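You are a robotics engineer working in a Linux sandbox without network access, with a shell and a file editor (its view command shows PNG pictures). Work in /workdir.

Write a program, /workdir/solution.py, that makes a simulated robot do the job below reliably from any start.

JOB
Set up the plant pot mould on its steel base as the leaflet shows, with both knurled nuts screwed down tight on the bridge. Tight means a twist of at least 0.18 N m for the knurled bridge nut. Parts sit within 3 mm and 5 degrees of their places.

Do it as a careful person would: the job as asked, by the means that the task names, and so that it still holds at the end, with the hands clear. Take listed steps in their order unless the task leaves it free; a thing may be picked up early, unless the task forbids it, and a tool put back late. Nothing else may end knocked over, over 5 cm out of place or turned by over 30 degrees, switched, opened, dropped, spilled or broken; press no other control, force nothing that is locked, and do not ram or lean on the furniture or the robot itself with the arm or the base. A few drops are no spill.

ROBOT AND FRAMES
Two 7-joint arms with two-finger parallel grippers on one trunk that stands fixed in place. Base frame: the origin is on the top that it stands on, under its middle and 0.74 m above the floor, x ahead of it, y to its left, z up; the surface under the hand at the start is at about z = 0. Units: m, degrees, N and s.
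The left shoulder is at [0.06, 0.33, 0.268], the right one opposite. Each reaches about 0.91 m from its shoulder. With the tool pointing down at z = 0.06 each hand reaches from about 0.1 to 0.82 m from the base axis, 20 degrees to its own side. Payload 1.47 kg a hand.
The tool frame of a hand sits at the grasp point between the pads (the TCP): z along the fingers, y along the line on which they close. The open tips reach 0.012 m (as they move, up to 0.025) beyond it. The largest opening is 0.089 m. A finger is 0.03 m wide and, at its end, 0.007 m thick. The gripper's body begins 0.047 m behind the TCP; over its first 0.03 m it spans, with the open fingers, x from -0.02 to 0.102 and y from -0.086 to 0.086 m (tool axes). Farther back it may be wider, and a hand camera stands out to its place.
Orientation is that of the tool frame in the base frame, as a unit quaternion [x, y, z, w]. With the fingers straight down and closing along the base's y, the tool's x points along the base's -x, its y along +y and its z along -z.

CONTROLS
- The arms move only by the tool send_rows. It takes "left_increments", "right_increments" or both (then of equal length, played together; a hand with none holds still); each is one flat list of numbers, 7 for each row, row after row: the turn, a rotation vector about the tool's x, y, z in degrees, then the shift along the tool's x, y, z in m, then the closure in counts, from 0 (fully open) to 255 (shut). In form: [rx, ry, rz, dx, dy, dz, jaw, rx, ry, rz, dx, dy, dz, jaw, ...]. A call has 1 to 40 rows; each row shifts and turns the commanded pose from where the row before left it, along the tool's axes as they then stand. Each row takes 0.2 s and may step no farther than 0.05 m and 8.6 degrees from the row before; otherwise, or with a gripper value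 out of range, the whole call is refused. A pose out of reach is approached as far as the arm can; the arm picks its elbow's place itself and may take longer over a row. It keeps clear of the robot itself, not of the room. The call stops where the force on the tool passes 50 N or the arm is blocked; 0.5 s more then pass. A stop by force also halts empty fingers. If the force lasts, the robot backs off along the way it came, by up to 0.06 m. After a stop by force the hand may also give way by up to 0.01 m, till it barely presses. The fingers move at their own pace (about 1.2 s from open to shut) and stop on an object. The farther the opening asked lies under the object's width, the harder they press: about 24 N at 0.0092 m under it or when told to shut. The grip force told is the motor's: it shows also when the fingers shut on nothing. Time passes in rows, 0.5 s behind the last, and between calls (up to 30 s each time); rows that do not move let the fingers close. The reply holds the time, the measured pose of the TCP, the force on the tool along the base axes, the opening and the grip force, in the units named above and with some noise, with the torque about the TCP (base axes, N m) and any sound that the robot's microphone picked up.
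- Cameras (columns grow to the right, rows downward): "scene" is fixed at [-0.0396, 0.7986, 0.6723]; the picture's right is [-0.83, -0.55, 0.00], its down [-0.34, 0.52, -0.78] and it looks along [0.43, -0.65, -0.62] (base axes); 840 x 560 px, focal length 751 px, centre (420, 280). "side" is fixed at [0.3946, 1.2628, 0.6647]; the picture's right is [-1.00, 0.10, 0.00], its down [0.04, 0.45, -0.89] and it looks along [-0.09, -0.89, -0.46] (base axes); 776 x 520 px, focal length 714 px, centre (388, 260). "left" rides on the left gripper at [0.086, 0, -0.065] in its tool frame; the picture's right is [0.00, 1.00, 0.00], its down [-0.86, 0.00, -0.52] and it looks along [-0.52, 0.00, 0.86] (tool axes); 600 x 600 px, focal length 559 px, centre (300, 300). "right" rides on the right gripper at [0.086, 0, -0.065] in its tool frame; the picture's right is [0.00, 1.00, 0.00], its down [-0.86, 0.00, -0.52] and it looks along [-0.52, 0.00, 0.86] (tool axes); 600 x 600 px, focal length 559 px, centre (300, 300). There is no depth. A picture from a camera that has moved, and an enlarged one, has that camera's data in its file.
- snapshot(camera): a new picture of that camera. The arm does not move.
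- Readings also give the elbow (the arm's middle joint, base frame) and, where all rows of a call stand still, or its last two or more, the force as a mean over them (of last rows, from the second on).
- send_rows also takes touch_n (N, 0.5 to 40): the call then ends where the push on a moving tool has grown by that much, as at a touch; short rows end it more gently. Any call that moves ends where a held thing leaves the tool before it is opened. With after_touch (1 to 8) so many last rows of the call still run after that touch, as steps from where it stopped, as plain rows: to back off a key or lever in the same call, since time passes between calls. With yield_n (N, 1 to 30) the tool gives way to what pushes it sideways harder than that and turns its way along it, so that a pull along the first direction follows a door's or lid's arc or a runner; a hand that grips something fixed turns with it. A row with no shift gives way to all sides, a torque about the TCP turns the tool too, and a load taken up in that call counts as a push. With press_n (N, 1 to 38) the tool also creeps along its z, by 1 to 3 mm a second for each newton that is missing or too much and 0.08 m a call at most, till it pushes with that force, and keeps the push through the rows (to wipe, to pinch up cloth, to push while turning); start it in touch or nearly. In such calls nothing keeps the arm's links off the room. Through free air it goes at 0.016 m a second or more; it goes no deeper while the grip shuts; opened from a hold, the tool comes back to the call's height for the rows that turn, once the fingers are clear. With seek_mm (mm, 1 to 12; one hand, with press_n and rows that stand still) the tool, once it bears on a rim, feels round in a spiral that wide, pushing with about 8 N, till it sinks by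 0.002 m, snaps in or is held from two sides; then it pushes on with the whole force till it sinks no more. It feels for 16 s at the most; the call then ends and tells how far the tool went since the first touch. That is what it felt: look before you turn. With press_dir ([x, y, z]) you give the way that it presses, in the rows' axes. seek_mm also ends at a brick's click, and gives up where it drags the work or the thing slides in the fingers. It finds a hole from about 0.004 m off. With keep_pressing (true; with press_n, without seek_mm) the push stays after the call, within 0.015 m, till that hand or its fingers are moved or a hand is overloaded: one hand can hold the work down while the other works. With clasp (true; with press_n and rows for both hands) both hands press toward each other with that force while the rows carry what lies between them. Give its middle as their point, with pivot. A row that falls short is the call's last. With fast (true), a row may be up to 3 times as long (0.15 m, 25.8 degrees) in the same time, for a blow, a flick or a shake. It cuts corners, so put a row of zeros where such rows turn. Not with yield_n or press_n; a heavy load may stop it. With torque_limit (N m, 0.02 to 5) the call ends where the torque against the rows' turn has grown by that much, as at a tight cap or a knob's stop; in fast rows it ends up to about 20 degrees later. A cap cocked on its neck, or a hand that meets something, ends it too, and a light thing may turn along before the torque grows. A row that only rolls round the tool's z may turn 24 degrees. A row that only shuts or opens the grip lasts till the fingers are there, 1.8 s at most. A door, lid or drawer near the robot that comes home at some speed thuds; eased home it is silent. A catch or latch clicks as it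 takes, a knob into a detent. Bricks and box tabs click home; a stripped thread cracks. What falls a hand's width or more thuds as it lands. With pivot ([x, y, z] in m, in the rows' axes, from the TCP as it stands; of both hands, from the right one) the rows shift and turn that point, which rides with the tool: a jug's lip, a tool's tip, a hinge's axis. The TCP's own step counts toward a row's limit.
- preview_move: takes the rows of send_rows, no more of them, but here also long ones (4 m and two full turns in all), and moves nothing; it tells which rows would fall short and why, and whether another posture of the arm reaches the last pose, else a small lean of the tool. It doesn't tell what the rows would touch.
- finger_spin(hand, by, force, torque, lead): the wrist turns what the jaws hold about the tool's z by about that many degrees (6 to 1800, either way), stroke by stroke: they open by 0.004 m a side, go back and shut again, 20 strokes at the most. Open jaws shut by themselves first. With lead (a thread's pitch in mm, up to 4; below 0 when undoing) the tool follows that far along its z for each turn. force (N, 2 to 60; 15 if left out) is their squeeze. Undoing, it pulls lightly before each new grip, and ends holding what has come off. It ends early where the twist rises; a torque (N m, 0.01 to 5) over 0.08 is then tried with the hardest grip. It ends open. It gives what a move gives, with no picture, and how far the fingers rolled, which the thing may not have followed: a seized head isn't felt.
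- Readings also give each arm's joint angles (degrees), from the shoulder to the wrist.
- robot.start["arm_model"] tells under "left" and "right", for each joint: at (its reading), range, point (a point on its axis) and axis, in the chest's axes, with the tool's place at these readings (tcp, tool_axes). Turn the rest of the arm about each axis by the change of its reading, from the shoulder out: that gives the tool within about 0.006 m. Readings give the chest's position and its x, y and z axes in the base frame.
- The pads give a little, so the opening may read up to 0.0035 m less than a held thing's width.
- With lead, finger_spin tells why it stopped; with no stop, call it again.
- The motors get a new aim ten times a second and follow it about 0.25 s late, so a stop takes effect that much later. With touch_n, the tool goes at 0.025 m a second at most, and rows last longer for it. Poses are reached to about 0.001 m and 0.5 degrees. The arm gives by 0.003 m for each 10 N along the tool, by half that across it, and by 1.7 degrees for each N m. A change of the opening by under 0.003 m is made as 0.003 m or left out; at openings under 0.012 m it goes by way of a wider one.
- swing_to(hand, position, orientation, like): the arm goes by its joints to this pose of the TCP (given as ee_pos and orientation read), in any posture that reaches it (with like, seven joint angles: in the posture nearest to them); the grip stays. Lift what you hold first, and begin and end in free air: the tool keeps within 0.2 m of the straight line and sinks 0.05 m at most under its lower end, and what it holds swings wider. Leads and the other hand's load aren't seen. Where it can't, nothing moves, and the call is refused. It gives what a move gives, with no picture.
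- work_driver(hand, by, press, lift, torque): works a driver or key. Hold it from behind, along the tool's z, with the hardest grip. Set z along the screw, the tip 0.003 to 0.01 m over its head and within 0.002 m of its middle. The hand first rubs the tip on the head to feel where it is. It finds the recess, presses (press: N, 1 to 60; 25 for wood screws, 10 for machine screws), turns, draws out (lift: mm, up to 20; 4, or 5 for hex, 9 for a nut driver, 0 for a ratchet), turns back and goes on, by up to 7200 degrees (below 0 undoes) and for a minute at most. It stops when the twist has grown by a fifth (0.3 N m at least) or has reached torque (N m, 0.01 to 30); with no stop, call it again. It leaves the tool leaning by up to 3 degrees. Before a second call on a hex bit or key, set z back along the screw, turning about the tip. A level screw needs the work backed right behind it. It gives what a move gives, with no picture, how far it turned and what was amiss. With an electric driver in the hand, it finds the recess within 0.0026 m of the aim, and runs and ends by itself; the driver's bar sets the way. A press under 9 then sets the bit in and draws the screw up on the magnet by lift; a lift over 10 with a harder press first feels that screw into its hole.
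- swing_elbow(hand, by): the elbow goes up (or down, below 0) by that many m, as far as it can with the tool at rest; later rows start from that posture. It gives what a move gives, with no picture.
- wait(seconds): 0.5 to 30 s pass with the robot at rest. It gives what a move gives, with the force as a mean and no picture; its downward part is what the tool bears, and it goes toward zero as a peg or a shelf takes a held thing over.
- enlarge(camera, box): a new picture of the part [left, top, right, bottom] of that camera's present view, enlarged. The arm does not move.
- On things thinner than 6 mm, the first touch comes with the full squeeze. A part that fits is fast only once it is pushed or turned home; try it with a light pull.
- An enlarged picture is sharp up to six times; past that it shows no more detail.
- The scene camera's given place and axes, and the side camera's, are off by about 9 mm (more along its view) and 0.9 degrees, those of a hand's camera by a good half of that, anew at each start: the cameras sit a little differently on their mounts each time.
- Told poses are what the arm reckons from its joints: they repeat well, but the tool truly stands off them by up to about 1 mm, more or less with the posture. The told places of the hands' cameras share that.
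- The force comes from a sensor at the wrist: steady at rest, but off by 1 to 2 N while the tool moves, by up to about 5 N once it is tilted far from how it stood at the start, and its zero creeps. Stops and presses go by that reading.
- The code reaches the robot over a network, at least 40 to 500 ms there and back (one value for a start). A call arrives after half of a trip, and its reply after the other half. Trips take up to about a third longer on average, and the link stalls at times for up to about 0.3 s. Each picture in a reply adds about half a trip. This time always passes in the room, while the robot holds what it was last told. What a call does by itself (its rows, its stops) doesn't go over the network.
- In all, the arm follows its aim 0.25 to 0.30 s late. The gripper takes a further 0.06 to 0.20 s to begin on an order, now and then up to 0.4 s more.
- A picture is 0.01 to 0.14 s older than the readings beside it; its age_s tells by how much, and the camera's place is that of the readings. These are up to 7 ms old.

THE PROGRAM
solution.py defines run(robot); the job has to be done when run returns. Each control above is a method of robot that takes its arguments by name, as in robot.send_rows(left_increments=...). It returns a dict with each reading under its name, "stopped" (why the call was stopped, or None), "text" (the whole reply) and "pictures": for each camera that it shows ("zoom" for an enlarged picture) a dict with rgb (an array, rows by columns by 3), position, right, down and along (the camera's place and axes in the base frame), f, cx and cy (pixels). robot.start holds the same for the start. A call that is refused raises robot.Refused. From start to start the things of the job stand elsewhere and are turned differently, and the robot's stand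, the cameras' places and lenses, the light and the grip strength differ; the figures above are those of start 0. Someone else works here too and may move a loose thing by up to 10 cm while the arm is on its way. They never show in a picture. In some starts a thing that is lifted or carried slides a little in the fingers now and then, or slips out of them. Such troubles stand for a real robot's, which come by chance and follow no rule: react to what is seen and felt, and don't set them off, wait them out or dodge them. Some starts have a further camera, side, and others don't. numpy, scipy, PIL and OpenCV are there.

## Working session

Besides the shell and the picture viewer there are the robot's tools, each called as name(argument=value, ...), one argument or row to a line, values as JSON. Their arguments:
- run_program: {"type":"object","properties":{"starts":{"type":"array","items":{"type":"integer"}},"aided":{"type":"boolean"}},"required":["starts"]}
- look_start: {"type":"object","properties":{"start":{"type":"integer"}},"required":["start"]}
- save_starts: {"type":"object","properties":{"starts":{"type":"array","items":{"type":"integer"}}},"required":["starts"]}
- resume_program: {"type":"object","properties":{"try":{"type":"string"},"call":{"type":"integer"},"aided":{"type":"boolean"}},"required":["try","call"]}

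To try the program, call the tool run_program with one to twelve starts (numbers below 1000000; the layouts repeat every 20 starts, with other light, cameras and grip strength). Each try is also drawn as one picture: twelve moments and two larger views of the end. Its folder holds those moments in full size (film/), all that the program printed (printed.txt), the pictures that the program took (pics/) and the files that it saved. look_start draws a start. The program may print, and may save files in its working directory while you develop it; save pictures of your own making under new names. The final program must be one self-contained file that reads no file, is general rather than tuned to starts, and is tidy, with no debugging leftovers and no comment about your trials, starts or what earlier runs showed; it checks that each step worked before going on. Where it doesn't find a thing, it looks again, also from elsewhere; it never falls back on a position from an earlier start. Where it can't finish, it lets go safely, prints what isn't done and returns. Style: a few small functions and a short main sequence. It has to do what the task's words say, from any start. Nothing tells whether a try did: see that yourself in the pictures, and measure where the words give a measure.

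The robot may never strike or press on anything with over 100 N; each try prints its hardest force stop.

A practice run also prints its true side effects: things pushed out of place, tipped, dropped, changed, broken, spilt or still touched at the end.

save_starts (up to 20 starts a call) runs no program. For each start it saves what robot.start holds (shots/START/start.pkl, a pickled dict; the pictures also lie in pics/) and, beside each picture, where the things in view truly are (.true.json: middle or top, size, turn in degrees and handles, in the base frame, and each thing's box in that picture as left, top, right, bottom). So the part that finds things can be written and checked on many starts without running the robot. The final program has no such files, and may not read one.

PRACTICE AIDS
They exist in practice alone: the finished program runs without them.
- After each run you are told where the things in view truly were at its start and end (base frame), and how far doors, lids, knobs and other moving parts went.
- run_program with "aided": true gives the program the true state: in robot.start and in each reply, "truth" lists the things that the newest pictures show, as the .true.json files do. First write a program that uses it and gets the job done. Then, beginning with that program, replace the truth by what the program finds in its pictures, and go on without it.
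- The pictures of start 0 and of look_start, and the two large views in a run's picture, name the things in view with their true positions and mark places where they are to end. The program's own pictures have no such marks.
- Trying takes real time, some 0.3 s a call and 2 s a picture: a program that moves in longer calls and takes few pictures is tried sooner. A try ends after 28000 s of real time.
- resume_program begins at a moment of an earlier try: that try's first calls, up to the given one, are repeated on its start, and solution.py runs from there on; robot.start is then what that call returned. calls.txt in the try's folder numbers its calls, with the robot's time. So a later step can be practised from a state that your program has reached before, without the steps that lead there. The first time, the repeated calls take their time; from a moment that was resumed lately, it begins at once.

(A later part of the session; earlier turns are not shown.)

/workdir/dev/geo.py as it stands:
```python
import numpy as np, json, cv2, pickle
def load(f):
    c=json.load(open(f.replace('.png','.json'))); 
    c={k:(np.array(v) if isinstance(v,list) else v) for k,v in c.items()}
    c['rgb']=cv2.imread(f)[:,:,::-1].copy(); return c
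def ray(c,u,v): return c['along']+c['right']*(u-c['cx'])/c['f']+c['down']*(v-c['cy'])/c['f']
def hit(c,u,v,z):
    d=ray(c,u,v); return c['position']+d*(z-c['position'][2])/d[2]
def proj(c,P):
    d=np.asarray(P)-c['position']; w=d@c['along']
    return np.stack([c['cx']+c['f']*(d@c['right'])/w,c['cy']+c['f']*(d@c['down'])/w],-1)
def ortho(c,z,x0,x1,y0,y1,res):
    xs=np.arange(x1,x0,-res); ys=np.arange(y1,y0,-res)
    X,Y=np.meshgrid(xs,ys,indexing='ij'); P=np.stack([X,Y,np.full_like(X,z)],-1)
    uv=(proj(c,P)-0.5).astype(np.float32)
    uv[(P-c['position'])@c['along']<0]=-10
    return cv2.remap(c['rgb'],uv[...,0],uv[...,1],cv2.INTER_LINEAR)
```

```bash
cd /workdir; sed -n 300,570p src/d_task.py; cat src/z_dev.py; cat dev/drop.py
```

```text
    T = best_of(views, board, poses, grid((0.08, 0.2), 0.008), 0.008)[1]
    board.pose = at_height(fit(views, board.shape, T, [10, 10, 1, 0.1, 0.1, 2], reach=8 * MM)[0], BOARD)
    for part in bench.loose:
        if part.pose is not None and not (bench.stands(part) and confirm(bench, part, guess(part, views, [part.pose]))):
            part.pose = None

    def found(thing):
        if thing is base:
            return find(bench, base, views, *WORK_PLACE, [] if base.pose is None else [base.pose])
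        return thing.pose is not None or any(thing is arm.load for arm in bench.arms) or search(bench, thing, views)
    for thing in [base] + bench.loose:
        while not found(thing):
            more = next(rounds, None)
            if not more:
                raise Trouble(f"the {thing.name} can't be seen")
            views += more
    base.keep_way_round()


# ---------------------------------------------------------------- handling the parts

TILTS = np.array([pose(turn=(x, y, 0)) @ DOWN for x in range(-45, 46, 3) for y in range(-60, 61, 3)
                  if np.hypot(x, y) < 61])      # of the hand


def choose_grasp(bench, part):
    """The arm and grasp that suit both picking a part up and, if there is one such, seating it."""
    options = []
    for arm in bench.arms:
        seating = None
        for grasp in part.grasps:
            picking = bench.burden(arm, part.pose @ grasp, part)
            if picking < np.inf and part is not bench.base and (seating is None or len(part.yaws) > 1):
                seating = min(bench.best_seat(arm, part, grasp)[0], 100)
            options.append((picking + (seating or 0), arm, grasp))
    burden, arm, grasp = min(options, key=lambda option: option[0])
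    if burden == np.inf:
        raise Trouble(f"no hand can get at the {part.name}")
    return arm, grasp


def reach_for(bench, part, arm, grasp):
    """Bring the open fingers round a part, looking at it on the way."""
    bench.go_to(arm, arm.clear(part.pose @ grasp))
    arm.set_gap(opening_for(part.width))
    for height in (apply(part.pose, part.shape.cloud)[:, 2].max() + 0.035, None):
        locate(bench, arm.look(), part)
        T = at_rest(part, part.pose, bench.others(part)) @ grasp
        if arm.lower(T @ rise(T[2, 3] - height) if height else T) > 2 * MM:
            raise Trouble(f"the hand met something on its way to the {part.name}")


def best_stance(part, grasp, width):
    """The most upright way in which a part held like this can be set down without the hand touching the board."""
    hand = hand_shape(opening_for(width))
    ups = TILTS[:, 2, :3]
    room = (hand.corners @ ups.T).min(0) - (apply(inv(grasp), part.shape.corners) @ ups.T).min(0)
    return part.resting(TILTS[np.argmax(ups @ grasp[2, :3] + np.minimum(room / MM, 1.6) * 100)] @ inv(grasp))


def put_down(bench, arm):
    """Set the held part on the board, as upright as the grip allows."""
    part, grasp = arm.load, arm.grasp
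    stance = best_stance(part, grasp, arm.width)
    stances = sorted((spin(yaw) @ stance for yaw in ROUND), key=lambda T: norm(turn_of(inv(T) @ part.taken_at)))
    spot = bench.free_spot(part, stances, part.taken_at, 0.012 if tilt_of(stance) < 5 else 0.03,
                           lambda T: bench.burden(arm, T @ grasp, part, width=arm.width) < 3)
    bench.go_to(arm, arm.clear(spot @ grasp))
    if arm.lower(rise(-6 * MM) @ spot @ grasp, touch=5) > 12 * MM:
        survey(bench)
        raise Trouble(f"something is in the way of putting the {part.name} down")
    arm.release()


def turning_grasps(part):
    """All ways to grip a part from above as it lies, as (cost, grasp, width); those that right it best cost least."""
    for point, closings, width in GRIPS[part.name]:
        hand = hand_shape(opening_for(width * MM))
        for closing, roll, aside, depth in itertools.product(closings, range(0, 360, 5), (0, 6, -6, 11, -11), (4, 7, 10)):
            tips = pose(np.array(point) * MM, closing) @ pose(turn=(0, roll, 0)) @ pose((aside * MM, 0, depth * MM))
            grasp = tips @ rise(-tip_reach(width * MM))
            slant = tilt_of(part.pose @ grasp @ DOWN)
            if slant < 68 and hand.gaps(apply(inv(grasp), part.shape.cloud)).min() > 2 * MM:
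                lean = np.radians(tilt_of(best_stance(part, grasp, width * MM))) * part.middle[2]
                hold = (aside / 6) ** 2 + 20 / depth + (point[0] / 30) ** 2
                yield (lean / 0.005) ** 4 + (slant / 45) ** 2 + hold, grasp, width * MM


def turn_over(bench, part):
    """Take a part as it lies, turn it as far toward upright as one grip allows, and set it on a free spot."""
    options = []
    for cost, grasp, width in sorted(turning_grasps(part), key=lambda option: option[0]):
        if options and cost > min(option[0] for option in options):
            break
        burdens = [(bench.burden(arm, part.pose @ grasp, part, width=width), arm) for arm in bench.arms]
        options += [(cost + burden, arm, grasp, width) for burden, arm in burdens if burden < np.inf]
    if not options:
        raise Trouble(f"no hand can get at the {part.name}")
    _, arm, grasp, width = min(options, key=lambda option: option[0])
    T = part.pose @ grasp
    bench.go_to(arm, arm.clear(T @ rise(-0.04)))
    arm.set_gap(opening_for(width))
    if arm.lower(T @ rise(-0.04)) or arm.lower(T) > 2 * MM:
        raise Trouble(f"the hand met something on its way to the {part.name}")
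    arm.take(part, grasp, width)
    put_down(bench, arm)
    if not examine(bench, part, part.pose):
        raise Trouble(f"the {part.name} isn't where it was put")


def stand_up(bench, part):
    """See to it that a part stands upright where a hand can take it."""
    for _ in range(5):
        if bench.stands(part) and any(bench.burden(arm, part.pose @ grasp, part) < 10
                                      for arm in bench.arms for grasp in part.grasps):
            return
        turn_over(bench, part)
    raise Trouble(f"the {part.name} won't stand")


def draw_base_near(bench):
    """Slide the empty base by its pin toward where both hands reach it: along the board, as it may catch on its edge."""
    base, obstacles, shift = bench.base, bench.obstacles(bench.base), np.eye(4)

    def room(shift):
        return base.shape.gaps(apply(inv(shift @ base.pose), obstacles)).min()
    for y in np.linspace(0, -base.pose[1, 3], 40):
        if bench.handy(shift @ base.pose, 0.01) or room(pose((0, y, 0))) < min(0.008, room(np.eye(4)) - MM):
            break
        shift = pose((0, y, 0))
    if abs(shift[1, 3]) > 0.012:
        arm, grasp = choose_grasp(bench, base)
        reach_for(bench, base, arm, grasp)
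        arm.set_gap(0)
        arm.lower(shift @ arm.aim, step=0.005, touch=16)
        base.pose = arm.pose @ inv(grasp)
        arm.release()
        survey(bench)


def take_aim(bench, arm):
    """See how the held part lies in the fingers and where the base is."""
    view = arm.look()
    arm.grasp = in_hand(view, arm.load, arm.grasp, [bench.base])
    arm.load.pose = view.tool @ inv(arm.grasp)
    locate(bench, view, bench.base)


def thread_catches(arm):
    """Give the held nut a first turn under a light push; tells whether it then holds against a pull."""
    arm.move(arm.aim @ inv(arm.grasp) @ spin(-90) @ arm.grasp, press_n=4)
    start = arm.pose
    arm.move(rise(5 * MM) @ arm.aim, step=MM, touch_n=5)
    return distance(start, arm.pose) < 2 * MM


def insert(bench, arm, nudge):
    """One try at bringing the held part into a seat, aiming off by the nudge (mm); tells whether it went in."""
    part = arm.load
    burden, seat = bench.best_seat(arm, part, arm.grasp)
    if burden == np.inf:
        raise Trouble(f"the {part.name} has to be taken another way")

    def tool_at(offset):
        return bench.base.pose @ seat @ pose(np.array(offset) * MM) @ arm.grasp
    bench.go_to(arm, tool_at(WAY_IN[part.name][0]))
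    for offset in WAY_IN[part.name][1:]:
        take_aim(bench, arm)
        if arm.lower(tool_at(offset)):
            return False
    take_aim(bench, arm)
    arm.lower(tool_at((*nudge, offset[2] - 2)))
    arm.lower(tool_at((*nudge, -5)), step=0.002, touch=6)
    if part.name == "nut":
        return thread_catches(arm)
    home = tool_at((0, 0, 2.5))[2, 3]
    if arm.pose[2, 3] > home:
        arm.move(arm.aim, press_n=10, seek_mm=3)
    return arm.pose[2, 3] < home


def carry_over(bench, part):
    """Pick a part up and leave it in a seat; returns the arm."""
    stand_up(bench, part)
    arm, grasp = choose_grasp(bench, part)
    reach_for(bench, part, arm, grasp)
    arm.take(part, grasp, part.width)
    if not any(insert(bench, arm, nudge) for nudge in ((0, 0), (0, 0), (1.5, 0), (-1.5, 0), (0, 1.5), (0, -1.5))):
        raise Trouble(f"the {part.name} doesn't go in")
    arm.release()
    return arm


def screw_down(bench, nut):
    """Spin a started nut down till it is tight; returns the arm."""
    holds = [(arm, arm.facing(upright(nut.pose) @ nut.grasps[0])) for arm in bench.arms]
    arm, T = min(holds, key=lambda hold: bench.burden(*hold, nut, (0, 45, 90, 135)))
    reach_for(bench, nut, arm, inv(upright(nut.pose)) @ T)
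    for _ in range(3):
        reply = arm.read(arm.robot.finger_spin(hand=arm.side, by=1200, force=15, torque=0.3, lead=1.25))
        arm.aim = arm.pose
        if "rose to the torque" in reply["text"]:
            arm.release()
            nut.pose = nut.pose @ rise(-THREAD)
            return arm
        if reply["stopped"]:
            break
    raise Trouble("the nut doesn't come tight")


def mount(bench, part):
    """Put a part in its place on the base, and see that it sits there."""
    if part.name != "nut" or not bench.seated(part):
        arm = carry_over(bench, part)
    if part.name == "nut":
        arm = screw_down(bench, part)
    view = arm.look()
    locate(bench, view, bench.base)
    locate(bench, view, part)
    number, seat, error = bench.nearest_seat(part)
    if distance(error, np.eye(4)) > 2.5 * MM or tilt_of(error) > 4:
        raise Trouble(f"the {part.name} doesn't sit right")
    bench.base.shape.join(part.shape, seat)
    bench.loose.remove(part)
    bench.setbacks.clear()
    del bench.seats[part.name][number]


def empty_hands(bench):
    for arm in bench.arms:
        if arm.load:
            put_down(bench, arm)


def get_ready(bench):
    """From any state: the cameras known, the hands empty, everything found and the base at a good place."""
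    for arm in bench.arms:
        if not arm.calibrated:
            calibrate(bench, arm)
    empty_hands(bench)
    survey(bench)
    if len(bench.seats["half"]) == 2 and not bench.handy(bench.base.pose):
        draw_base_near(bench)


def run(robot):
    bench = Bench(robot)
    for _ in range(20):
        try:
            get_ready(bench)
            while bench.loose:
                mount(bench, bench.loose[0])
            break
        except Trouble as why:
            print(f"Looking again: {why}.")
            bench.setbacks.append(bench.errand)
    try:
        empty_hands(bench)
        for arm in bench.arms:
            bench.park(arm)
    except Trouble as why:
        print(f"The hands aren't clear: {why}.")
    print("Not done: " + ", ".join(part.name for part in bench.loose) if bench.loose else "The mould is set up.")


# ---- dev logging
import pickle as _pk, time as _time, functools as _ft
np.set_printoptions(precision=2, suppress=True, linewidth=200)
_LOG = open("log.txt", "w")
_state = {"n": 0, "clock": 0, "t0": _time.time(), "calls": 0}
_print = print
def _log(*a):
    _print(f"[{_state['clock']:.0f}s {_time.time() - _state['t0']:.0f}r]", *a, file=_LOG, flush=True)
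class _Enough(Exception): pass
_said, _LIMIT = [], 11
def print(*a):
    _log("## SAY", *a)
    _print(f"[{_state['clock']:.0f}s]", *a)
    if str(a[0]).startswith("Looking"):
        _said.append(a[0])
        if "in the fingers" not in a[0] and _said.count(a[0]) >= 4 or len(_said) > _LIMIT: raise _Enough
_run = run
def run(robot):
    try: _run(robot)
    except _Enough: _print("dev: gave up")
_K = np.array([1000, 1000, 1000, 1, 1, 1])
def _f(T):
    u = upright(T)
    return f"{(T[:3, 3] * 1000).round(1)} yaw {turn_of(u)[2]:.1f} tilt {turn_of(T @ inv(u))[:2].round(2)}"
_vi = View.__init__
def _vinit(self, picture, arm):
    _vi(self, picture, arm); _state["n"] += 1; self.n = _state["n"]; self.rgb = picture["rgb"]; self.im = self.rgb[:, :, ::-1].copy(); self.k = 0
    _log(f"view {self.n} {arm.side} tool {_f(arm.pose @ DOWN)} gap {arm.gap * 1000:.1f}")
    _pk.dump(dict(picture={k: v for k, v in picture.items() if k != "rgb"}, png=cv2.imencode(".png", self.im)[1], tool=arm.pose, gap=arm.gap, side=arm.side, mount=arm.mount), open(f"v{self.n:03d}.pkl", "wb"))
    cv2.imwrite(f"v{self.n:03d}.jpg", self.im)
View.__init__ = _vinit
_FITS = []
def _mark(v, thing, T, others, **more):
    P, off, w, _ = v.matches(thing.shape, T, MM, others)
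    col = [(0, 255, 0), (0, 255, 255), (255, 255, 0), (255, 0, 255)][v.k % 4]; v.k += 1
    for u, wi in zip(v.pixels(P), w):
        cv2.circle(v.im, tuple((u * 16).round().astype(int)), 20, col if wi > 0.2 else (0, 0, 255), -1, cv2.LINE_AA, 4)
    cv2.imwrite(f"v{v.n:03d}.jpg", v.im)
    _FITS.append(dict(view=v.n, name=thing.name, T=T, others=[(o.name, o.pose) for o in others], solids=len(thing.shape.solids), **more))
    _pk.dump(_FITS, open("fits.pkl", "wb"))
_fit = fit
def fit(views, shape, expected, leeway, others=(), reach=2 * MM, pivot=np.eye(4)):
    T, share = _fit(views, shape, expected, leeway, others, reach, pivot)
    _log(f"      fit v{views[-1].n} {_f(T)} share {share:.2f} moved {twist_of(inv(expected) @ T) * _K}")
    return T, share
_settle = settle
def settle(view, thing, T, others):
    q, U = _settle(view, thing, T, others)
    _log(f"   settle v{view.n} {thing.name} q {q:.2f} {_f(U)} by {(twist_of(inv(T) @ U) * _K).round(1)}")
    if q > 0.25: _mark(view, thing, U, others, expected=T, q=q)
    return q, U
_find = find
def find(bench, thing, *a):
    r = _find(bench, thing, *a)
    _log("#  find", thing.name, _f(thing.pose) if r else "NOT FOUND")
    return r
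_in_hand = in_hand
def in_hand(view, part, grasp, others):
    g = _in_hand(view, part, grasp, others)
    _log("#  hold", f"v{view.n}", part.name, (twist_of(g @ inv(_state.get("nominal", grasp))) * _K).round(1), "in tool", (twist_of(inv(g) @ _state.get("nominal", grasp)) * _K).round(1))
    _mark(view, part, view.tool @ inv(g), others, expected=view.tool @ inv(grasp), held=True)
    return g
_take = Arm.take
def _tk(self, part, grasp, width):
    _state["nominal"] = grasp; _log("## take", part.name, self.side, width); _take(self, part, grasp, width)
_lie = lie_of
def lie_of(views, thing, place, others):
    q, T = _lie(views, thing, place, others)
    _log("## lie", f"v{views[0].n}", thing.name, f"q {q:.2f}", "middle", (apply(T, thing.middle) * 1000).round(1), "up", T[2, :3].round(2), f"tilt {tilt_of(T):.0f} lowest {thing.shape.lowest(T) * 1000:.1f}")
    for v in views: _mark(v, thing, T, others, expected=T, q=q)
    return q, T
_fs = Bench.free_spot
def _fsw(self, thing, *a):
    T = _fs(self, thing, *a); _log("## spot", thing.name, (T[:3, 3] * 1000).round(), f"tilt {tilt_of(T):.0f}"); return T
Bench.free_spot = _fsw
Arm.take = _tk
_insert = insert
def insert(bench, arm, nudge):
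    r = _insert(bench, arm, nudge)
    arm.load.pose = arm.pose @ inv(arm.grasp)
    _log("## in", arm.load.name, r, nudge, (twist_of(bench.nearest_seat(arm.load)[2]) * _K).round(1))
    if not r: _print("insert failed", arm.load.name, nudge)
    return r
_ns = Bench.nearest_seat
def _nsw(self, part):
    r = _ns(self, part)
    if distance(r[2], np.eye(4)) < 0.02: _log("#  seat error", part.name, (twist_of(r[2]) * _K).round(1))
    return r
Bench.nearest_seat = _nsw
_cal = calibrate
def calibrate(bench, arm):
    m = arm.mount; _cal(bench, arm); _log("## mount", arm.side, (twist_of(inv(m) @ arm.mount) * _K).round(2))
_read = Arm.read
def _rd(self, reply):
    _state["clock"] = reply["clock"]; s = self.side
    T = pose(reply[s + "_ee_pos"]); T[:3, :3] = Rotation.from_quat(reply[s + "_orientation"]).as_matrix()
    extra = [l for l in reply["text"].splitlines() if not l.startswith(("clock", "left_", "right_", "chest")) and "joints allow" not in l]
    _log(f"  {s} at {_f(T @ DOWN)} F {np.array(reply[s + '_contact_force'])} gap {reply[s + '_finger_gap'] * 1000:.1f} J {np.round(reply[s + '_joint angles']).astype(int).tolist()} {str(extra)[:300] if extra else ''}")
    return _read(self, reply)
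Arm.read = _rd


# dev: drop parts on purpose during their first lifts
_rng = np.random.default_rng(int(_time.time() * 1e6) % 2 ** 31)
_DROPS = {"half": 1, "collar": 1, "core": 3, "bridge": 2, "nut": 2}
_ins = insert
def insert(bench, arm, nudge):
    part = arm.load
    part.drops = getattr(part, "drops", 0) + 1
    if part.drops <= _DROPS[part.name] and arm.pose[2, 3] < 0.12:
        lean = _rng.choice([0, 10, 30])
        a, b = _rng.uniform(0, 6.28, 2)
        arm.move(rise(_rng.uniform(0.07, 0.13)) @ arm.aim @ pose(turn=(lean * np.cos(a) * 0.5, lean * np.sin(a), 0)))
        _log("## DROP", part.name, _f(arm.pose @ DOWN))
        arm.load, part.pose, arm.closure = None, None, round(255 * (1 - min(1, (arm.gap + 0.02) / WIDEST)))
        arm.send([3 * np.cos(b), 3 * np.sin(b), 0, 0.012 * np.cos(a), 0.012 * np.sin(a), 0, arm.closure] * 3)
        arm.aim = arm.pose
        raise Trouble(f"dev: the {part.name} isn't in the fingers")
    return _ins(bench, arm, nudge)
_mount = mount
def mount(bench, part):
    if part.name != "nut": return _mount(bench, part)
    if not bench.seated(part): carry_over(bench, part)
    number, seat, error = bench.nearest_seat(part)
    bench.base.shape.join(part.shape, seat @ rise(0.005)); bench.loose.remove(part); del bench.seats[part.name][number]
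_LIMIT = 24
```

```bash
cd /workdir; grep "## " runs/033_start9/log.txt | cut -c1-220 | tail -70
```

```text
[56s 79r] ## mount left [ 4.31 -1.85 -0.8   0.52  0.02  0.02]
[74s 106r] ## SAY Looking again: the half isn't where it was.
[128s 177r] ## mount right [ 0.4   2.84 -7.12 -0.56 -0.24 -0.14]
[270s 388r] ## take half left 0.058
[296s 445r] ## in half True (0, 0) [-0.5  0.5 -1.8  0.2  0.2 -0. ]
[326s 493r] ## take half right 0.058
[356s 553r] ## in half True (0, 0) [ 0.1  0.4 -1.5  0.1 -0.2 -0.1]
[386s 588r] ## take collar left 0.082
[431s 726r] ## SAY Looking again: the collar isn't in the fingers.
[494s 825r] ## take collar right 0.082
[513s 868r] ## in collar True (0, 0) [-0.5  0.4 -0.1  0.   0.   0.2]
[539s 908r] ## take core right 0.016
[567s 970r] ## in core True (0, 0) [ 0.3 -0.1 -1.8 -0.1 -0.1 -0.4]
[594s 1014r] ## take bridge right 0.024
[616s 1080r] ## in bridge True (0, 0) [-0.2 -0.1 -1.1 -0.2 -0.1 -0.1]
[645s 1126r] ## take nut right 0.028
[669s 1182r] ## in nut True (0, 0) [ 0.9  0.7  6.5  0.4 -0.1 -0.2]
[923s 1465r] ## take nut right 0.028
[932s 1475r] ## SAY Looking again: the nut isn't in the fingers.
[1002s 1551r] ## lie v76 nut q 0.72 middle [ 480.8 -142.3   14.1] up [ 0.01  0.   -1.  ] tilt 180 lowest 7.9
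[1034s 1579r] ## take nut right 0.028
[1035s 1581r] ## spot nut [ 459. -121.   27.] tilt 119
[1044s 1589r] ## SAY Looking again: the nut isn't in the fingers.
[1113s 1658r] ## lie v83 nut q 0.73 middle [498.6 -91.7  14.2] up [ 0.  0. -1.] tilt 180 lowest 8.1
[1144s 1681r] ## take nut right 0.028
[1146s 1683r] ## spot nut [ 456. -100.   28.] tilt 119
[1190s 1723r] ## lie v86 nut q 0.82 middle [459.8 -83.6  15.4] up [-0.  0. -1.] tilt 180 lowest 9.3
[1222s 1744r] ## take nut left 0.028
[1224s 1746r] ## spot nut [462. -77.  24.] tilt 94
[1264s 1788r] ## lie v89 nut q 0.72 middle [458.2 -81.9  23.7] up [0. 1. 0.] tilt 90 lowest 9.7
[1290s 1806r] ## take nut left 0.028
[1292s 1808r] ## spot nut [460. -70.  15.] tilt 37
[1333s 1848r] ## lie v92 nut q 0.69 middle [461.9 -67.7  15.6] up [ 0.01 -0.01 -1.  ] tilt 179 lowest 9.3
[1366s 1871r] ## take nut left 0.028
[1368s 1873r] ## spot nut [462. -57.  24.] tilt 94
[1411s 1912r] ## lie v95 nut q 0.69 middle [459.8 -61.3  22.1] up [-0.76  0.65 -0.  ] tilt 90 lowest 8.1
[1438s 1929r] ## take nut right 0.028
[1440s 1930r] ## spot nut [455. -69.  17.] tilt 45
[1478s 1965r] ## lie v98 nut q 0.68 middle [455.  -71.1  15.7] up [ 0.01 -0.02 -1.  ] tilt 179 lowest 9.3
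[1478s 1965r] ## SAY Looking again: the nut won't stand.
[1560s 2045r] ## lie v105 nut q 0.81 middle [455.  -71.1  17.3] up [ 0. -0.  1.] tilt 0 lowest 9.3
[1589s 2063r] ## take nut left 0.028
[1613s 2096r] ## in nut True (0, 0) [ 1.1  0.3  6.1 -0.3 -0.1 -0.1]
[1766s 2273r] ## SAY The mould is set up.
```

```bash
cd /workdir; cat dev/off.py; ls dev; python3 - <<'E'
import cv2, numpy as np, pickle
rows=[]
for base in (76,83,86,92,98,105):
    r=[]
    for n in range(base,base+3):
        d=pickle.load(open(f'runs/033_start9/v{n:03d}.pkl','rb'))
        im=cv2.imdecode(d['png'],1)
        F=[f for f in pickle.load(open('runs/033_start9/fits.pkl','rb')) if f['view']==n][-1]
        p=d['picture']
        A=np.c_[p['right'],p['down'],p['along']]
        c=(F['T'][:3,3]+F['T'][:3,2]*0.007-p['position'])@A
        u,v=(c[:2]/c[2]*p['f']+300).astype(int)
        im=cv2.copyMakeBorder(im,100,100,100,100,0)
        cr=cv2.resize(im[v+20:v+180,u+20:u+180],(240,240),interpolation=cv2.INTER_CUBIC)
        cv2.putText(cr,str(n),(5,20),0,0.6,(255,255,255),2)
        r.append(cr)
    rows.append(np.vstack(r))
cv2.imwrite('dev/nuts.png',np.hstack(rows))
E
```

```text
"""offline helpers"""
import sys,json,glob,time,pickle,numpy as np,cv2
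sys.path.insert(0,'/workdir/dev')
from geo import load
for f in ('a_geometry','b_vision','c_arm','d_task'): exec(open(f'/workdir/src/{f}.py').read())
np.set_printoptions(precision=2,suppress=True,linewidth=200)
K=np.array([1000,1000,1000,1,1,1])
CAM=pose((0.0863,0,-0.0637),(0,-31.15,0))@spin(90)
class FakeArm:
    def __init__(s): s.mount=pose(CAM[:3,3]@CAM[:3,:3]); s.gap=0.0888
def view_of(f,arm=None,gap=0.0888):
    if f.endswith('.pkl'):
        d=pickle.load(open(f,'rb')); p=dict(d['picture'],rgb=cv2.imdecode(d['png'],1)[:,:,::-1].copy())
        if arm is None: arm=FakeArm(); arm.mount=d['mount']
        arm.pose,arm.gap,arm.side=d['tool'],d['gap'],d['side']
    else:
        p=load(f); arm=arm or FakeArm(); arm.gap=gap
        T=pose(p['position']); T[:3,:3]=Rotation.from_matrix(np.c_[p['right'],p['down'],p['along']]).as_matrix()
        arm.pose=T@inv(CAM)
    v=View(p,arm); v.rgb=p['rgb']; return v
def truth(start):
    out={}
    for f in glob.glob(f'/workdir/shots/{start%20}/pics/*.true.json'):
        for t in json.load(open(f))['things']: out[(t['name'],tuple(t['centre']))]=t
    return list(out.values())
def draw(v,shape,T,k=1,im=None,others=(),crop=None,gamma=0.7):
    im=cv2.resize((255*(v.rgb[:,:,::-1]/255.)**gamma).astype(np.uint8),None,fx=k,fy=k,interpolation=cv2.INTER_CUBIC) if im is None else im
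    P,off,w,_=v.matches(shape,T,MM,others); uv=(v.pixels(P)+0.5)*k-0.5
    for u,wi in zip(uv,w): cv2.circle(im,tuple((u*16).round().astype(int)),20,(0,255,0) if wi>0.2 else (0,0,255),-1,cv2.LINE_AA,4)
    if crop:
        u=((uv.min(0)+uv.max(0))/2).astype(int); h=crop//2
        im=np.pad(im,((h,h),(h,h),(0,0)))[u[1]:u[1]+crop,u[0]:u[0]+crop].copy()
    return im
def sheet(tiles,cols):
    tiles=list(tiles)
    while len(tiles)%cols: tiles.append(tiles[0]*0)
    cv2.imwrite('/workdir/dev/a.png',np.vstack([np.hstack(tiles[i:i+cols]) for i in range(0,len(tiles),cols)]))
def origin(t):
    T=pose((*t['centre'][:2],t['foot_top_z'][0]))@spin(t['yaw'])
    return T@pose((0,-0.018,0)) if 'half' in t['name'] else T
def show(T):
    u=upright(T); return f"{(T[:3,3]*1000).round(1)} yaw {turn_of(u)[2]:.1f} tilt {turn_of(T@inv(u))[:2].round(2)}"
a.png
b.png
b1.png
b2.png
dims.py
dims2.py
drop.py
ed.py
exp.py
exp_drag.py
exp_nut.py
exp_seek.py
fixL.npy
geo.py
lib0.py
m0.png
m1.png
mont.py
o1.txt
o2.txt
off.py
resume.py
src_012
src_015
src_016
src_023
src_030
t1.py
t10.py
t11.py
t12.py
t13.py
t14.py
t2.py
t20.py
t21.py
t22.py
t23.py
t24.py
t25.py
t26.py
t27.py
t28.py
t29.py
t3.py
t30.py
t31.py
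t32.py
t4.py
t5.py
t6.py
t7.py
t8.py
t9.py
topple.py
v1.py
z1.py
z2.py
z3.py
z4.py
z5.py
```

View /workdir/dev/nuts.png

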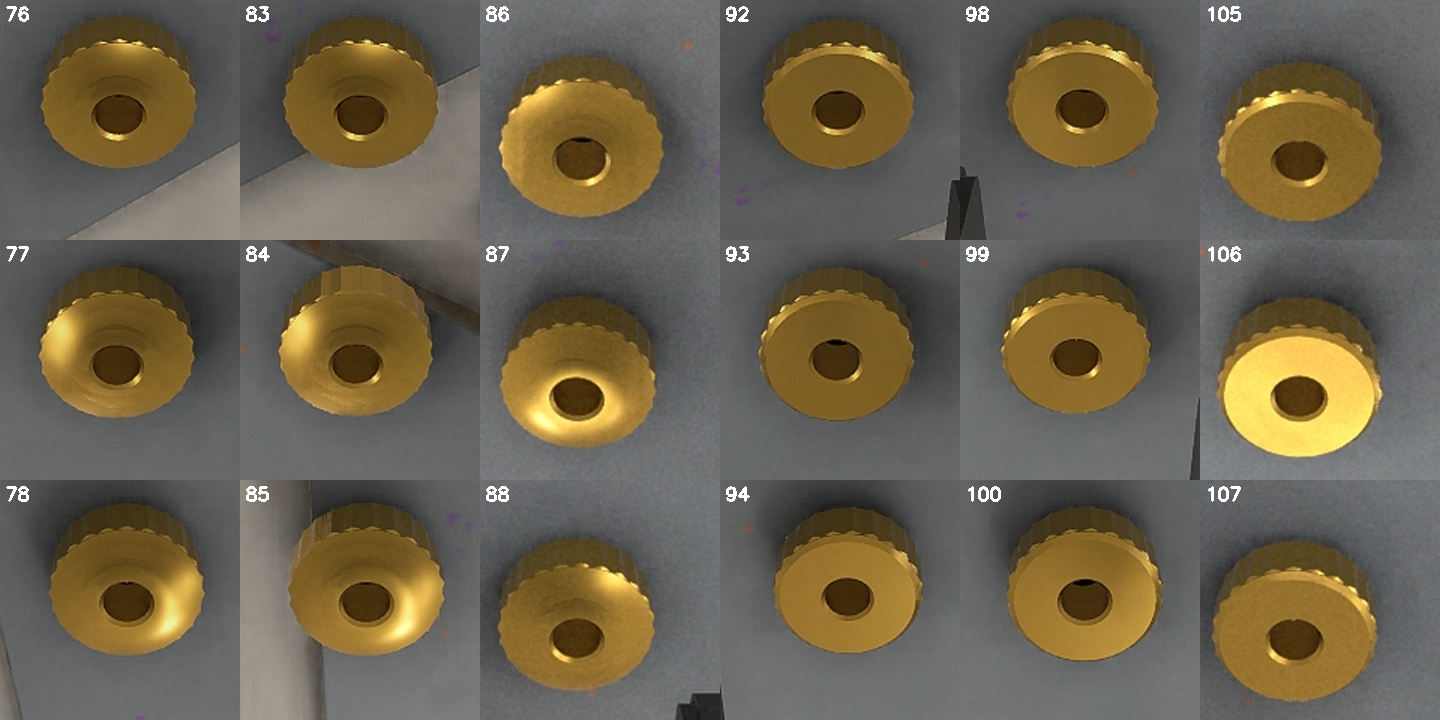

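```bash
cd /workdir; grep "fit v9[4]\|fit v100 \|fit v107 \|fit v78 \|fit v88 " runs/033_start9/log.txt | cut -c1-170; grep -l "## lie.*nut" runs/*/log.txt; grep "## lie.*nut" runs/0[0-2]*/log.txt runs/03[0-2]*/log.txt runs/033_start14/log.txt| cut -c1-170
```

```text
[1002s 1547r]       fit v78 [ 480.7 -142.3    6.4] yaw 30.0 tilt [ 0.5  -0.09] share 0.55 moved [ 0.18 -0.51 -0.57  0.39 -0.33 -0.  ]
[1002s 1547r]       fit v78 [ 480.7 -142.3    6.4] yaw 120.0 tilt [ 0.5  -0.09] share 0.55 moved [-0.51 -0.18 -0.57 -0.33 -0.39 -0.  ]
[1002s 1547r]       fit v78 [ 480.7 -142.3    6.4] yaw -60.0 tilt [ 0.5  -0.09] share 0.55 moved [ 0.51  0.18 -0.57  0.33  0.39 -0.  ]
[1002s 1548r]       fit v78 [ 480.8 -142.3    6.4] yaw -30.0 tilt [ 0.2  -0.38] share 0.54 moved [ 0.6   0.09 -0.04  1.71 -0.23  0.  ]
[1002s 1548r]       fit v78 [ 480.8 -142.2    6.4] yaw 90.0 tilt [ 0.65 -0.13] share 0.55 moved [-0.33  0.73 -0.01  1.22 -0.65 -0.  ]
[1002s 1548r]       fit v78 [ 480.8 -142.2    6.4] yaw -90.0 tilt [ 0.69 -0.35] share 0.55 moved [ 0.33  0.65 -0.01  1.69  0.69  0.  ]
[1002s 1549r]       fit v78 [ 480.7 -142.3   22. ] yaw -104.7 tilt [-109.6   142.08] share 0.71 moved [ 0.41  0.06 -0.07 -2.35  0.44 -0.  ]
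[1002s 1549r]       fit v78 [ 480.8 -142.3   22. ] yaw -36.0 tilt [-47.76 173.19] share 0.70 moved [-0.13  0.49 -0.08 -1.62 -1.57  0.  ]
[1002s 1549r]       fit v78 [ 480.7 -142.3   22. ] yaw 120.7 tilt [-90.66 154.84] share 0.67 moved [-0.06 -0.04 -0.09  4.46  0.    0.  ]
[1002s 1550r]       fit v78 [ 480.7 -142.3   22. ] yaw 64.1 tilt [-52.67 171.59] share 0.71 moved [-0.55 -0.36 -0.69 -1.72 -0.34  0.  ]
[1002s 1550r]       fit v78 [ 480.7 -142.3   22. ] yaw 175.1 tilt [-83.03 159.27] share 0.72 moved [-0.15  0.36 -0.71 -1.55  0.33  0.  ]
[1002s 1550r]       fit v78 [ 480.7 -142.3   22. ] yaw 61.9 tilt [-92.39 153.95] share 0.67 moved [-0.42  0.37 -0.71 -1.58 -0.39  0.  ]
[1002s 1550r]       fit v78 [ 480.7 -142.3   22. ] yaw -40.6 tilt [-30.2  176.99] share 0.71 moved [ 0.15 -0.55  0.03  0.35 -0.29  0.  ]
[1002s 1550r]       fit v78 [ 480.7 -142.3   22. ] yaw -130.6 tilt [-30.2  176.99] share 0.71 moved [0.55 0.15 0.03 0.29 0.35 0.  ]
[1002s 1551r]       fit v78 [ 480.7 -142.3   22. ] yaw 139.4 tilt [-30.2  176.99] share 0.71 moved [-0.15  0.55  0.03 -0.35  0.29  0.  ]
[1190s 1719r]       fit v88 [459.8 -83.6   7.7] yaw -30.0 tilt [0.1  0.32] share 0.66 moved [-0.09  0.03 -0.29 -0.08  0.32 -0.  ]
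[1190s 1719r]       fit v88 [459.8 -83.6   7.7] yaw 150.0 tilt [0.1  0.32] share 0.66 moved [ 0.09 -0.03 -0.29  0.08 -0.32 -0.  ]
[1190s 1720r]       fit v88 [459.8 -83.6   7.7] yaw -120.0 tilt [0.1  0.32] share 0.66 moved [-0.03 -0.09 -0.29 -0.32 -0.08 -0.  ]
[1190s 1720r]       fit v88 [459.8 -83.6   7.7] yaw 60.0 tilt [0.01 0.25] share 0.66 moved [ 0.02  0.28 -0.75  1.57  0.11 -0.  ]
[1190s 1720r]       fit v88 [459.8 -83.6   7.7] yaw 21.6 tilt [0.25 0.28] share 0.63 moved [ 0.42  0.14  0.28  0.75 -3.3   0.  ]
[1190s 1720r]       fit v88 [459.8 -83.6   7.7] yaw -0.0 tilt [0.16 0.21] share 0.62 moved [-0.06  0.26 -0.73  1.51  0.21 -0.  ]
[1190s 1721r]       fit v88 [459.8 -83.6  23.3] yaw 170.1 tilt [-46.61 173.79] share 0.82 moved [ 0.12 -0.36 -0.42 -1.95 -0.85  0.  ]
[1190s 1722r]       fit v88 [459.8 -83.6  23.4] yaw 86.4 tilt [179.8  -5.6] share 0.79 moved [-0.06 -0.33 -0.44 -2.69  0.11  0.  ]
[1190s 1722r]       fit v88 [459.8 -83.6  23.3] yaw -134.1 tilt [ 139.96 -113.03] share 0.80 moved [ 0.12 -0.34 -0.43 -1.79 -0.81  0.  ]
[1190s 1722r]       fit v88 [459.8 -83.6  23.3] yaw 89.4 tilt [173.44 -47.52] share 0.82 moved [-0.05 -0.1  -0.07 -1.3   0.16  0.  ]
[1190s 1722r]       fit v88 [459.8 -83.6  23.3] yaw -104.4 tilt [108.72 143.26] share 0.81 moved [ 0.03 -0.1  -0.07 -1.2  -0.06  0.  ]
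[1190s 1722r]       fit v88 [459.8 -83.6  23.3] yaw -43.3 tilt [141.08 111.59] share 0.82 moved [ 0.09 -0.22 -0.06 -1.36 -0.12  0.  ]
[1190s 1723r]       fit v88 [459.8 -83.6  23.3] yaw -126.7 tilt [150.22 -98.86] share 0.81 moved [ 0.05 -0.08 -0.34  0.01 -0.17  0.  ]
[1190s 1723r]       fit v88 [459.8 -83.6  23.3] yaw 143.3 tilt [150.22 -98.86] share 0.81 moved [ 0.08  0.05 -0.34  0.17  0.01  0.  ]
[1190s 1723r]       fit v88 [459.8 -83.6  23.3] yaw -36.7 tilt [150.22 -98.86] share 0.81 moved [-0.08 -0.05 -0.34 -0.17 -0.01  0.  ]
[1333s 1845r]       fit v94 [461.9 -67.6   8.2] yaw 30.0 tilt [-0.15 -0.36] share 0.70 moved [ 0.46  0.36  0.2  -0.31 -0.24  0.  ]
[1333s 1845r]       fit v94 [461.9 -67.6   8.2] yaw 120.0 tilt [-0.15 -0.36] share 0.70 moved [ 0.36 -0.46  0.2  -0.24  0.31  0.  ]
[1333s 1845r]       fit v94 [461.9 -67.6   8.2] yaw -150.0 tilt [-0.15 -0.36] share 0.70 moved [-0.46 -0.36  0.2   0.31  0.24  0.  ]
[1333s 1845r]       fit v94 [461.9 -67.6   8.2] yaw -90.0 tilt [-0.23 -0.68] share 0.71 moved [-0.52  0.45 -0.24  2.02 -0.23 -0.  ]
[1333s 1845r]       fit v94 [461.9 -67.6   8.2] yaw 90.0 tilt [-0.23 -0.71] share 0.70 moved [-0.48 -0.1   0.74  0.64  0.23  0.  ]
[1333s 1846r]       fit v94 [461.9 -67.6   8.2] yaw -60.0 tilt [-0.14 -0.37] share 0.70 moved [-0.36  0.66 -0.25  1.59 -0.3   0.  ]
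[1333s 1847r]       fit v94 [461.8 -67.6  23.6] yaw -116.1 tilt [113.23 138.87] share 0.66 moved [ 0.02  0.03 -0.67 -1.32 -3.34 -0.  ]
[1333s 1847r]       fit v94 [461.8 -67.6  23.6] yaw -38.8 tilt [136.07 116.6 ] share 0.68 moved [-0.43 -0.49 -0.64 -2.84 -0.79  0.  ]
[1333s 1847r]       fit v94 [461.9 -67.6   8.2] yaw -60.0 tilt [-0.18 -0.34] share 0.70 moved [-0.35  0.82  0.14  2.9  -0.33 -0.  ]
[1333s 1847r]       fit v94 [461.8 -67.6  23.6] yaw -26.9 tilt [123.29 130.12] share 0.69 moved [-0.43 -0.31 -1.29 -1.56 -0.72  0.  ]
[1333s 1847r]       fit v94 [461.8 -67.6  23.6] yaw -80.2 tilt [ 31.45 176.46] share 0.68 moved [ 0.34 -0.56 -1.27 -0.63 -0.26 -0.  ]
[1333s 1847r]       fit v94 [461.8 -67.6  23.6] yaw -172.9 tilt [118.47 134.16] share 0.69 moved [ 0.43 -0.33 -1.28 -0.58  0.67 -0.  ]
[1333s 1848r]       fit v94 [461.8 -67.6  23.6] yaw 14.3 tilt [ 24.56 177.62] share 0.67 moved [-0.35 -0.34 -1.55 -0.26 -0.64 -0.  ]
[1333s 1848r]       fit v94 [461.8 -67.6  23.5] yaw -69.0 tilt [ 14.04 178.7 ] share 0.67 moved [ 0.34 -0.35 -0.55  0.67 -0.32 -0.  ]
[1333s 1848r]       fit v94 [461.8 -67.6  23.5] yaw -159.0 tilt [ 14.04 178.7 ] share 0.67 moved [ 0.35  0.34 -0.55  0.32  0.67 -0.  ]
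[1478s 1962r]       fit v100 [455.  -71.1   8.3] yaw 180.0 tilt [-0.52 -0.17] share 0.70 moved [ 0.51 -0.14  0.26  0.52  0.17 -0.  ]
[1478s 1962r]       fit v100 [455.  -71.1   8.3] yaw -90.0 tilt [-0.52 -0.17] share 0.70 moved [-0.14 -0.51  0.26  0.17 -0.52 -0.  ]
[1478s 1962r]       fit v100 [455.  -71.1   8.3] yaw 150.0 tilt [-0.56  0.  ] share 0.73 moved [ 0.51  0.13  0.25  0.49  0.28 -0.  ]
[1478s 1963r]       fit v100 [455.  -71.1   8.3] yaw 60.0 tilt [-0.58  0.01] share 0.74 moved [-0.14  0.7  -0.19  1.07  0.51  0.  ]
[1478s 1963r]       fit v100 [455.  -71.2   8.3] yaw 30.0 tilt [-0.73 -0.09] share 0.70 moved [-0.39  0.5   0.81  0.67  0.29 -0.  ]
[1478s 1963r]       fit v100 [455.  -71.2   8.3] yaw -60.0 tilt [-0.71 -0.07] share 0.69 moved [-0.34 -0.22  0.79  1.05 -0.66 -0.  ]
[1478s 1964r]       fit v100 [455.  -70.9  23.6] yaw -166.0 tilt [171.5  -51.27] share 0.66 moved [ 0.5   0.29 -0.69 -1.27 -4.2   0.  ]
[1478s 1964r]       fit v100 [455.  -71.2   8.3] yaw -60.0 tilt [-0.75 -0.03] share 0.71 moved [ 0.16  0.83  0.2   2.34 -0.66 -0.  ]
[1478s 1964r]       fit v100 [455.  -70.9  23.6] yaw 109.6 tilt [178.26 -16.19] share 0.69 moved [-0.07  0.21 -0.75 -2.27  0.91 -0.  ]
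[1478s 1964r]       fit v100 [455.  -70.9  23.6] yaw 103.3 tilt [177.04 -25.94] share 0.68 moved [-0.06  0.44 -0.36 -0.95  0.99 -0.  ]
[1478s 1965r]       fit v100 [455.  -70.9  23.6] yaw -110.6 tilt [178.    14.68] share 0.68 moved [ 0.13  0.38 -1.38 -0.75 -1.27  0.  ]
[1478s 1965r]       fit v100 [455.  -70.9  23.7] yaw 171.3 tilt [175.44  32.93] share 0.68 moved [ 0.27  0.44 -0.4   0.07  0.5  -0.  ]
[1478s 1965r]       fit v100 [455.  -70.9  23.7] yaw -172.4 tilt [178.72  11.91] share 0.69 moved [ 0.53  0.35 -0.66  0.88 -0.06  0.  ]
[1478s 1965r]       fit v100 [455.  -70.9  23.7] yaw 7.6 tilt [178.72  11.91] share 0.69 moved [-0.53 -0.35 -0.66 -0.88  0.06  0.  ]
[1478s 1965r]       fit v100 [455.  -70.9  23.7] yaw -82.4 tilt [178.72  11.91] share 0.69 moved [ 0.35 -0.53 -0.66 -0.06 -0.88  0.  ]
[1560s 2041r]       fit v107 [454.9 -71.1   9.4] yaw 30.0 tilt [-0.04  0.35] share 0.77 moved [ 0.14  0.11  0.38  0.15  0.32 -0.  ]
[1560s 2041r]       fit v107 [454.9 -71.1   9.4] yaw 120.0 tilt [-0.04  0.35] share 0.77 moved [ 0.11 -0.14  0.38  0.32 -0.15 -0.  ]
[1560s 2041r]       fit v107 [454.9 -71.1   9.4] yaw -150.0 tilt [-0.04  0.35] share 0.77 moved [-0.14 -0.11  0.38 -0.15 -0.32 -0.  ]
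[1560s 2042r]       fit v107 [454.9 -71.1   9.4] yaw -60.0 tilt [-0.07  0.33] share 0.78 moved [-0.1   0.3   0.92  1.03  0.11 -0.  ]
[1560s 2042r]       fit v107 [454.9 -71.1   9.4] yaw 30.0 tilt [-0.04  0.32] share 0.77 moved [ 0.14  0.27  0.92  1.47  0.3  -0.  ]
[1560s 2042r]       fit v107 [455.  -71.1   9.4] yaw -90.0 tilt [-0.27  0.23] share 0.81 moved [-0.12  0.27  0.91  1.12 -0.27  0.  ]
[1560s 2043r]       fit v107 [455.  -71.   24.7] yaw 0.7 tilt [169.44  59.03] share 0.69 moved [ 0.72 -0.42 -0.8  -2.65 -3.33  0.  ]
[1560s 2044r]       fit v107 [455.  -71.   24.7] yaw 145.0 tilt [157.94  83.94] share 0.69 moved [ 0.   -0.23 -0.81 -0.24 -0.87  0.  ]
[1560s 2044r]       fit v107 [455.  -71.   24.7] yaw 129.1 tilt [172.3   49.83] share 0.69 moved [-0.45 -0.39 -0.8  -1.64  1.95  0.  ]
[1560s 2044r]       fit v107 [455.1 -71.   24.8] yaw -174.6 tilt [159.42 -82.21] share 0.69 moved [ 0.13  0.11 -0.52 -0.81 -0.34  0.  ]
[1560s 2044r]       fit v107 [455.  -71.   24.7] yaw 161.9 tilt [167.42  64.16] share 0.70 moved [-0.28 -0.17 -0.48 -0.8   0.45 -0.  ]
[1560s 2044r]       fit v107 [455.1 -71.   24.8] yaw 107.4 tilt [167.12 -65.23] share 0.69 moved [-0.29 -0.06 -0.51 -0.97  0.47 -0.  ]
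[1560s 2045r]       fit v107 [455.1 -71.   24.8] yaw -79.5 tilt [162.94 -75.06] share 0.70 moved [ 0.3  -0.13 -0.77 -0.35 -0.49  0.  ]
[1560s 2045r]       fit v107 [455.1 -71.   24.8] yaw -169.5 tilt [162.94 -75.06] share 0.70 moved [ 0.13  0.3  -0.77  0.49 -0.35  0.  ]
[1560s 2045r]       fit v107 [455.1 -71.   24.8] yaw 100.5 tilt [162.94 -75.06] share 0.70 moved [-0.3   0.13 -0.77  0.35  0.49  0.  ]
runs/028_start12/log.txt
runs/029_start12/log.txt
runs/030_start18/log.txt
runs/030_start38/log.txt
runs/033_start14/log.txt
runs/033_start9/log.txt
runs/028_start12/log.txt:[272s 185r] ## lie v8 nut q 0.67 middle [378.2 -52.7  22.9] up [-0.81 -0.58 -0.  ] tilt 90 lowest 9.1
runs/029_start12/log.txt:[428s 445r] ## lie v8 nut q 0.80 middle [367.5 -62.   15. ] up [ 0. -0. -1.] tilt 180 lowest 8.9
runs/029_start12/log.txt:[458s 486r] ## lie v11 nut q 0.80 middle [ 397.3 -212.7   17.2] up [-0. -0.  1.] tilt 0 lowest 9.3
runs/029_start12/log.txt:[596s 649r] ## lie v17 nut q 0.66 middle [364.6 -62.3  23.2] up [0.65 0.76 0.01] tilt 90 lowest 9.2
runs/029_start12/log.txt:[671s 768r] ## lie v20 nut q 0.81 middle [368.5 -47.6  17.1] up [-0.  0.  1.] tilt 0 lowest 9.1
runs/030_start18/log.txt:[1054s 1393r] ## lie v84 nut q 0.80 middle [337.9  26.8  17.1] up [-0. -0.  1.] tilt 0 lowest 9.1
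runs/030_start18/log.txt:[1163s 1532r] ## lie v93 nut q 0.83 middle [338.3  25.9  17.2] up [0. 0. 1.] tilt 0 lowest 9.3
runs/030_start18/log.txt:[1275s 1677r] ## lie v102 nut q 0.83 middle [338.4  26.2  17. ] up [0. 0. 1.] tilt 0 lowest 9.0
runs/030_start18/log.txt:[1387s 1812r] ## lie v111 nut q 0.81 middle [338.7  26.8  17. ] up [-0. -0.  1.] tilt 0 lowest 9.1
runs/030_start18/log.txt:[1500s 1958r] ## lie v120 nut q 0.83 middle [338.8  25.7  17. ] up [-0.  0.  1.] tilt 0 lowest 9.1
runs/030_start18/log.txt:[1601s 2063r] ## lie v129 nut q 0.61 middle [317.3  14.4  23.1] up [0.71 0.71 0.01] tilt 90 lowest 9.1
runs/030_start18/log.txt:[1674s 2141r] ## lie v132 nut q 0.84 middle [337.8  16.2  17.3] up [0. 0. 1.] tilt 0 lowest 9.3
runs/030_start18/log.txt:[1788s 2270r] ## lie v141 nut q 0.78 middle [338.1  16.7  17.1] up [0.   0.01 1.  ] tilt 0 lowest 9.2
runs/030_start18/log.txt:[1899s 2393r] ## lie v150 nut q 0.84 middle [338.6  15.9  17.2] up [-0. -0.  1.] tilt 0 lowest 9.3
runs/030_start18/log.txt:[2009s 2539r] ## lie v159 nut q 0.85 middle [338.4  17.   16.9] up [-0. -0.  1.] tilt 0 lowest 9.0
runs/030_start18/log.txt:[2122s 2676r] ## lie v168 nut q 0.83 middle [338.6  16.6  17.1] up [-0.  0.  1.] tilt 0 lowest 9.2
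runs/030_start18/log.txt:[2234s 2819r] ## lie v177 nut q 0.84 middle [338.1  16.9  16.9] up [-0.  0.  1.] tilt 0 lowest 9.0
runs/030_start18/log.txt:[2336s 2954r] ## lie v186 nut q 0.81 middle [333.2  13.8  17.1] up [ 0. -0.  1.] tilt 0 lowest 9.2
runs/030_start18/log.txt:[2447s 3080r] ## lie v195 nut q 0.80 middle [338.2  16.1  17. ] up [-0. -0.  1.] tilt 0 lowest 9.1
runs/030_start18/log.txt:[2560s 3239r] ## lie v204 nut q 0.83 middle [337.9  16.4  17. ] up [-0.01  0.    1.  ] tilt 0 lowest 9.0
runs/030_start18/log.txt:[2673s 3382r] ## lie v213 nut q 0.81 middle [338.2  16.6  17.3] up [-0.  0.  1.] tilt 0 lowest 9.3
runs/030_start38/log.txt:[824s 1070r] ## lie v66 nut q 0.81 middle [379.3 -23.8  17. ] up [-0.  0.  1.] tilt 0 lowest 9.1
runs/030_start38/log.txt:[937s 1208r] ## lie v75 nut q 0.83 middle [378.7 -23.6  17.1] up [ 0. -0.  1.] tilt 0 lowest 9.1
runs/030_start38/log.txt:[1052s 1359r] ## lie v84 nut q 0.83 middle [379.4 -23.1  17. ] up [-0.  0.  1.] tilt 0 lowest 9.1
runs/030_start38/log.txt:[1164s 1511r] ## lie v93 nut q 0.81 middle [379.2 -23.7  16.9] up [-0.  0.  1.] tilt 0 lowest 9.0
runs/030_start38/log.txt:[1277s 1643r] ## lie v102 nut q 0.85 middle [379.  -23.5  17.1] up [0. 0. 1.] tilt 0 lowest 9.2
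runs/030_start38/log.txt:[1391s 1768r] ## lie v111 nut q 0.79 middle [379.3 -24.   16.8] up [-0. -0.  1.] tilt 0 lowest 8.9
runs/030_start38/log.txt:[1505s 1913r] ## lie v120 nut q 0.79 middle [379.2 -23.2  17. ] up [ 0. -0.  1.] tilt 0 lowest 9.1
runs/030_start38/log.txt:[1617s 2046r] ## lie v129 nut q 0.78 middle [379.2 -23.5  17. ] up [0. 0. 1.] tilt 0 lowest 9.0
runs/030_start38/log.txt:[1732s 2195r] ## lie v138 nut q 0.81 middle [379.6 -23.6  17. ] up [0. 0. 1.] tilt 0 lowest 9.0
runs/030_start38/log.txt:[1844s 2312r] ## lie v147 nut q 0.78 middle [379.  -23.3  16.8] up [-0. -0.  1.] tilt 0 lowest 8.9
runs/030_start38/log.txt:[1956s 2444r] ## lie v156 nut q 0.77 middle [379.2 -23.2  16.7] up [-0. -0.  1.] tilt 0 lowest 8.8
runs/030_start38/log.txt:[2069s 2594r] ## lie v165 nut q 0.81 middle [379.5 -23.1  16.8] up [-0.  0.  1.] tilt 0 lowest 8.9
runs/030_start38/log.txt:[2182s 2741r] ## lie v174 nut q 0.79 middle [378.8 -23.5  16.8] up [ 0. -0.  1.] tilt 0 lowest 8.9
runs/030_start38/log.txt:[2296s 2882r] ## lie v183 nut q 0.82 middle [379.5 -23.6  16.8] up [ 0. -0.  1.] tilt 0 lowest 8.9
runs/030_start38/log.txt:[2409s 3016r] ## lie v192 nut q 0.82 middle [378.6 -23.2  17. ] up [0. 0. 1.] tilt 0 lowest 9.1
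runs/030_start38/log.txt:[2522s 3171r] ## lie v201 nut q 0.81 middle [378.7 -23.   17. ] up [0. 0. 1.] tilt 0 lowest 9.1
runs/030_start38/log.txt:[2638s 3323r] ## lie v210 nut q 0.77 middle [379.  -23.4  17.1] up [0. 0. 1.] tilt 0 lowest 9.2
runs/030_start38/log.txt:[2756s 3464r] ## lie v219 nut q 0.80 middle [379.3 -23.2  17. ] up [0. 0. 1.] tilt 0 lowest 9.1
runs/030_start38/log.txt:[2870s 3606r] ## lie v228 nut q 0.79 middle [378.9 -23.1  17. ] up [0. 0. 1.] tilt 0 lowest 9.1
runs/033_start14/log.txt:[823s 1355r] ## lie v66 nut q 0.78 middle [487.6  59.6  16.8] up [-0.  0.  1.] tilt 0 lowest 8.8
```

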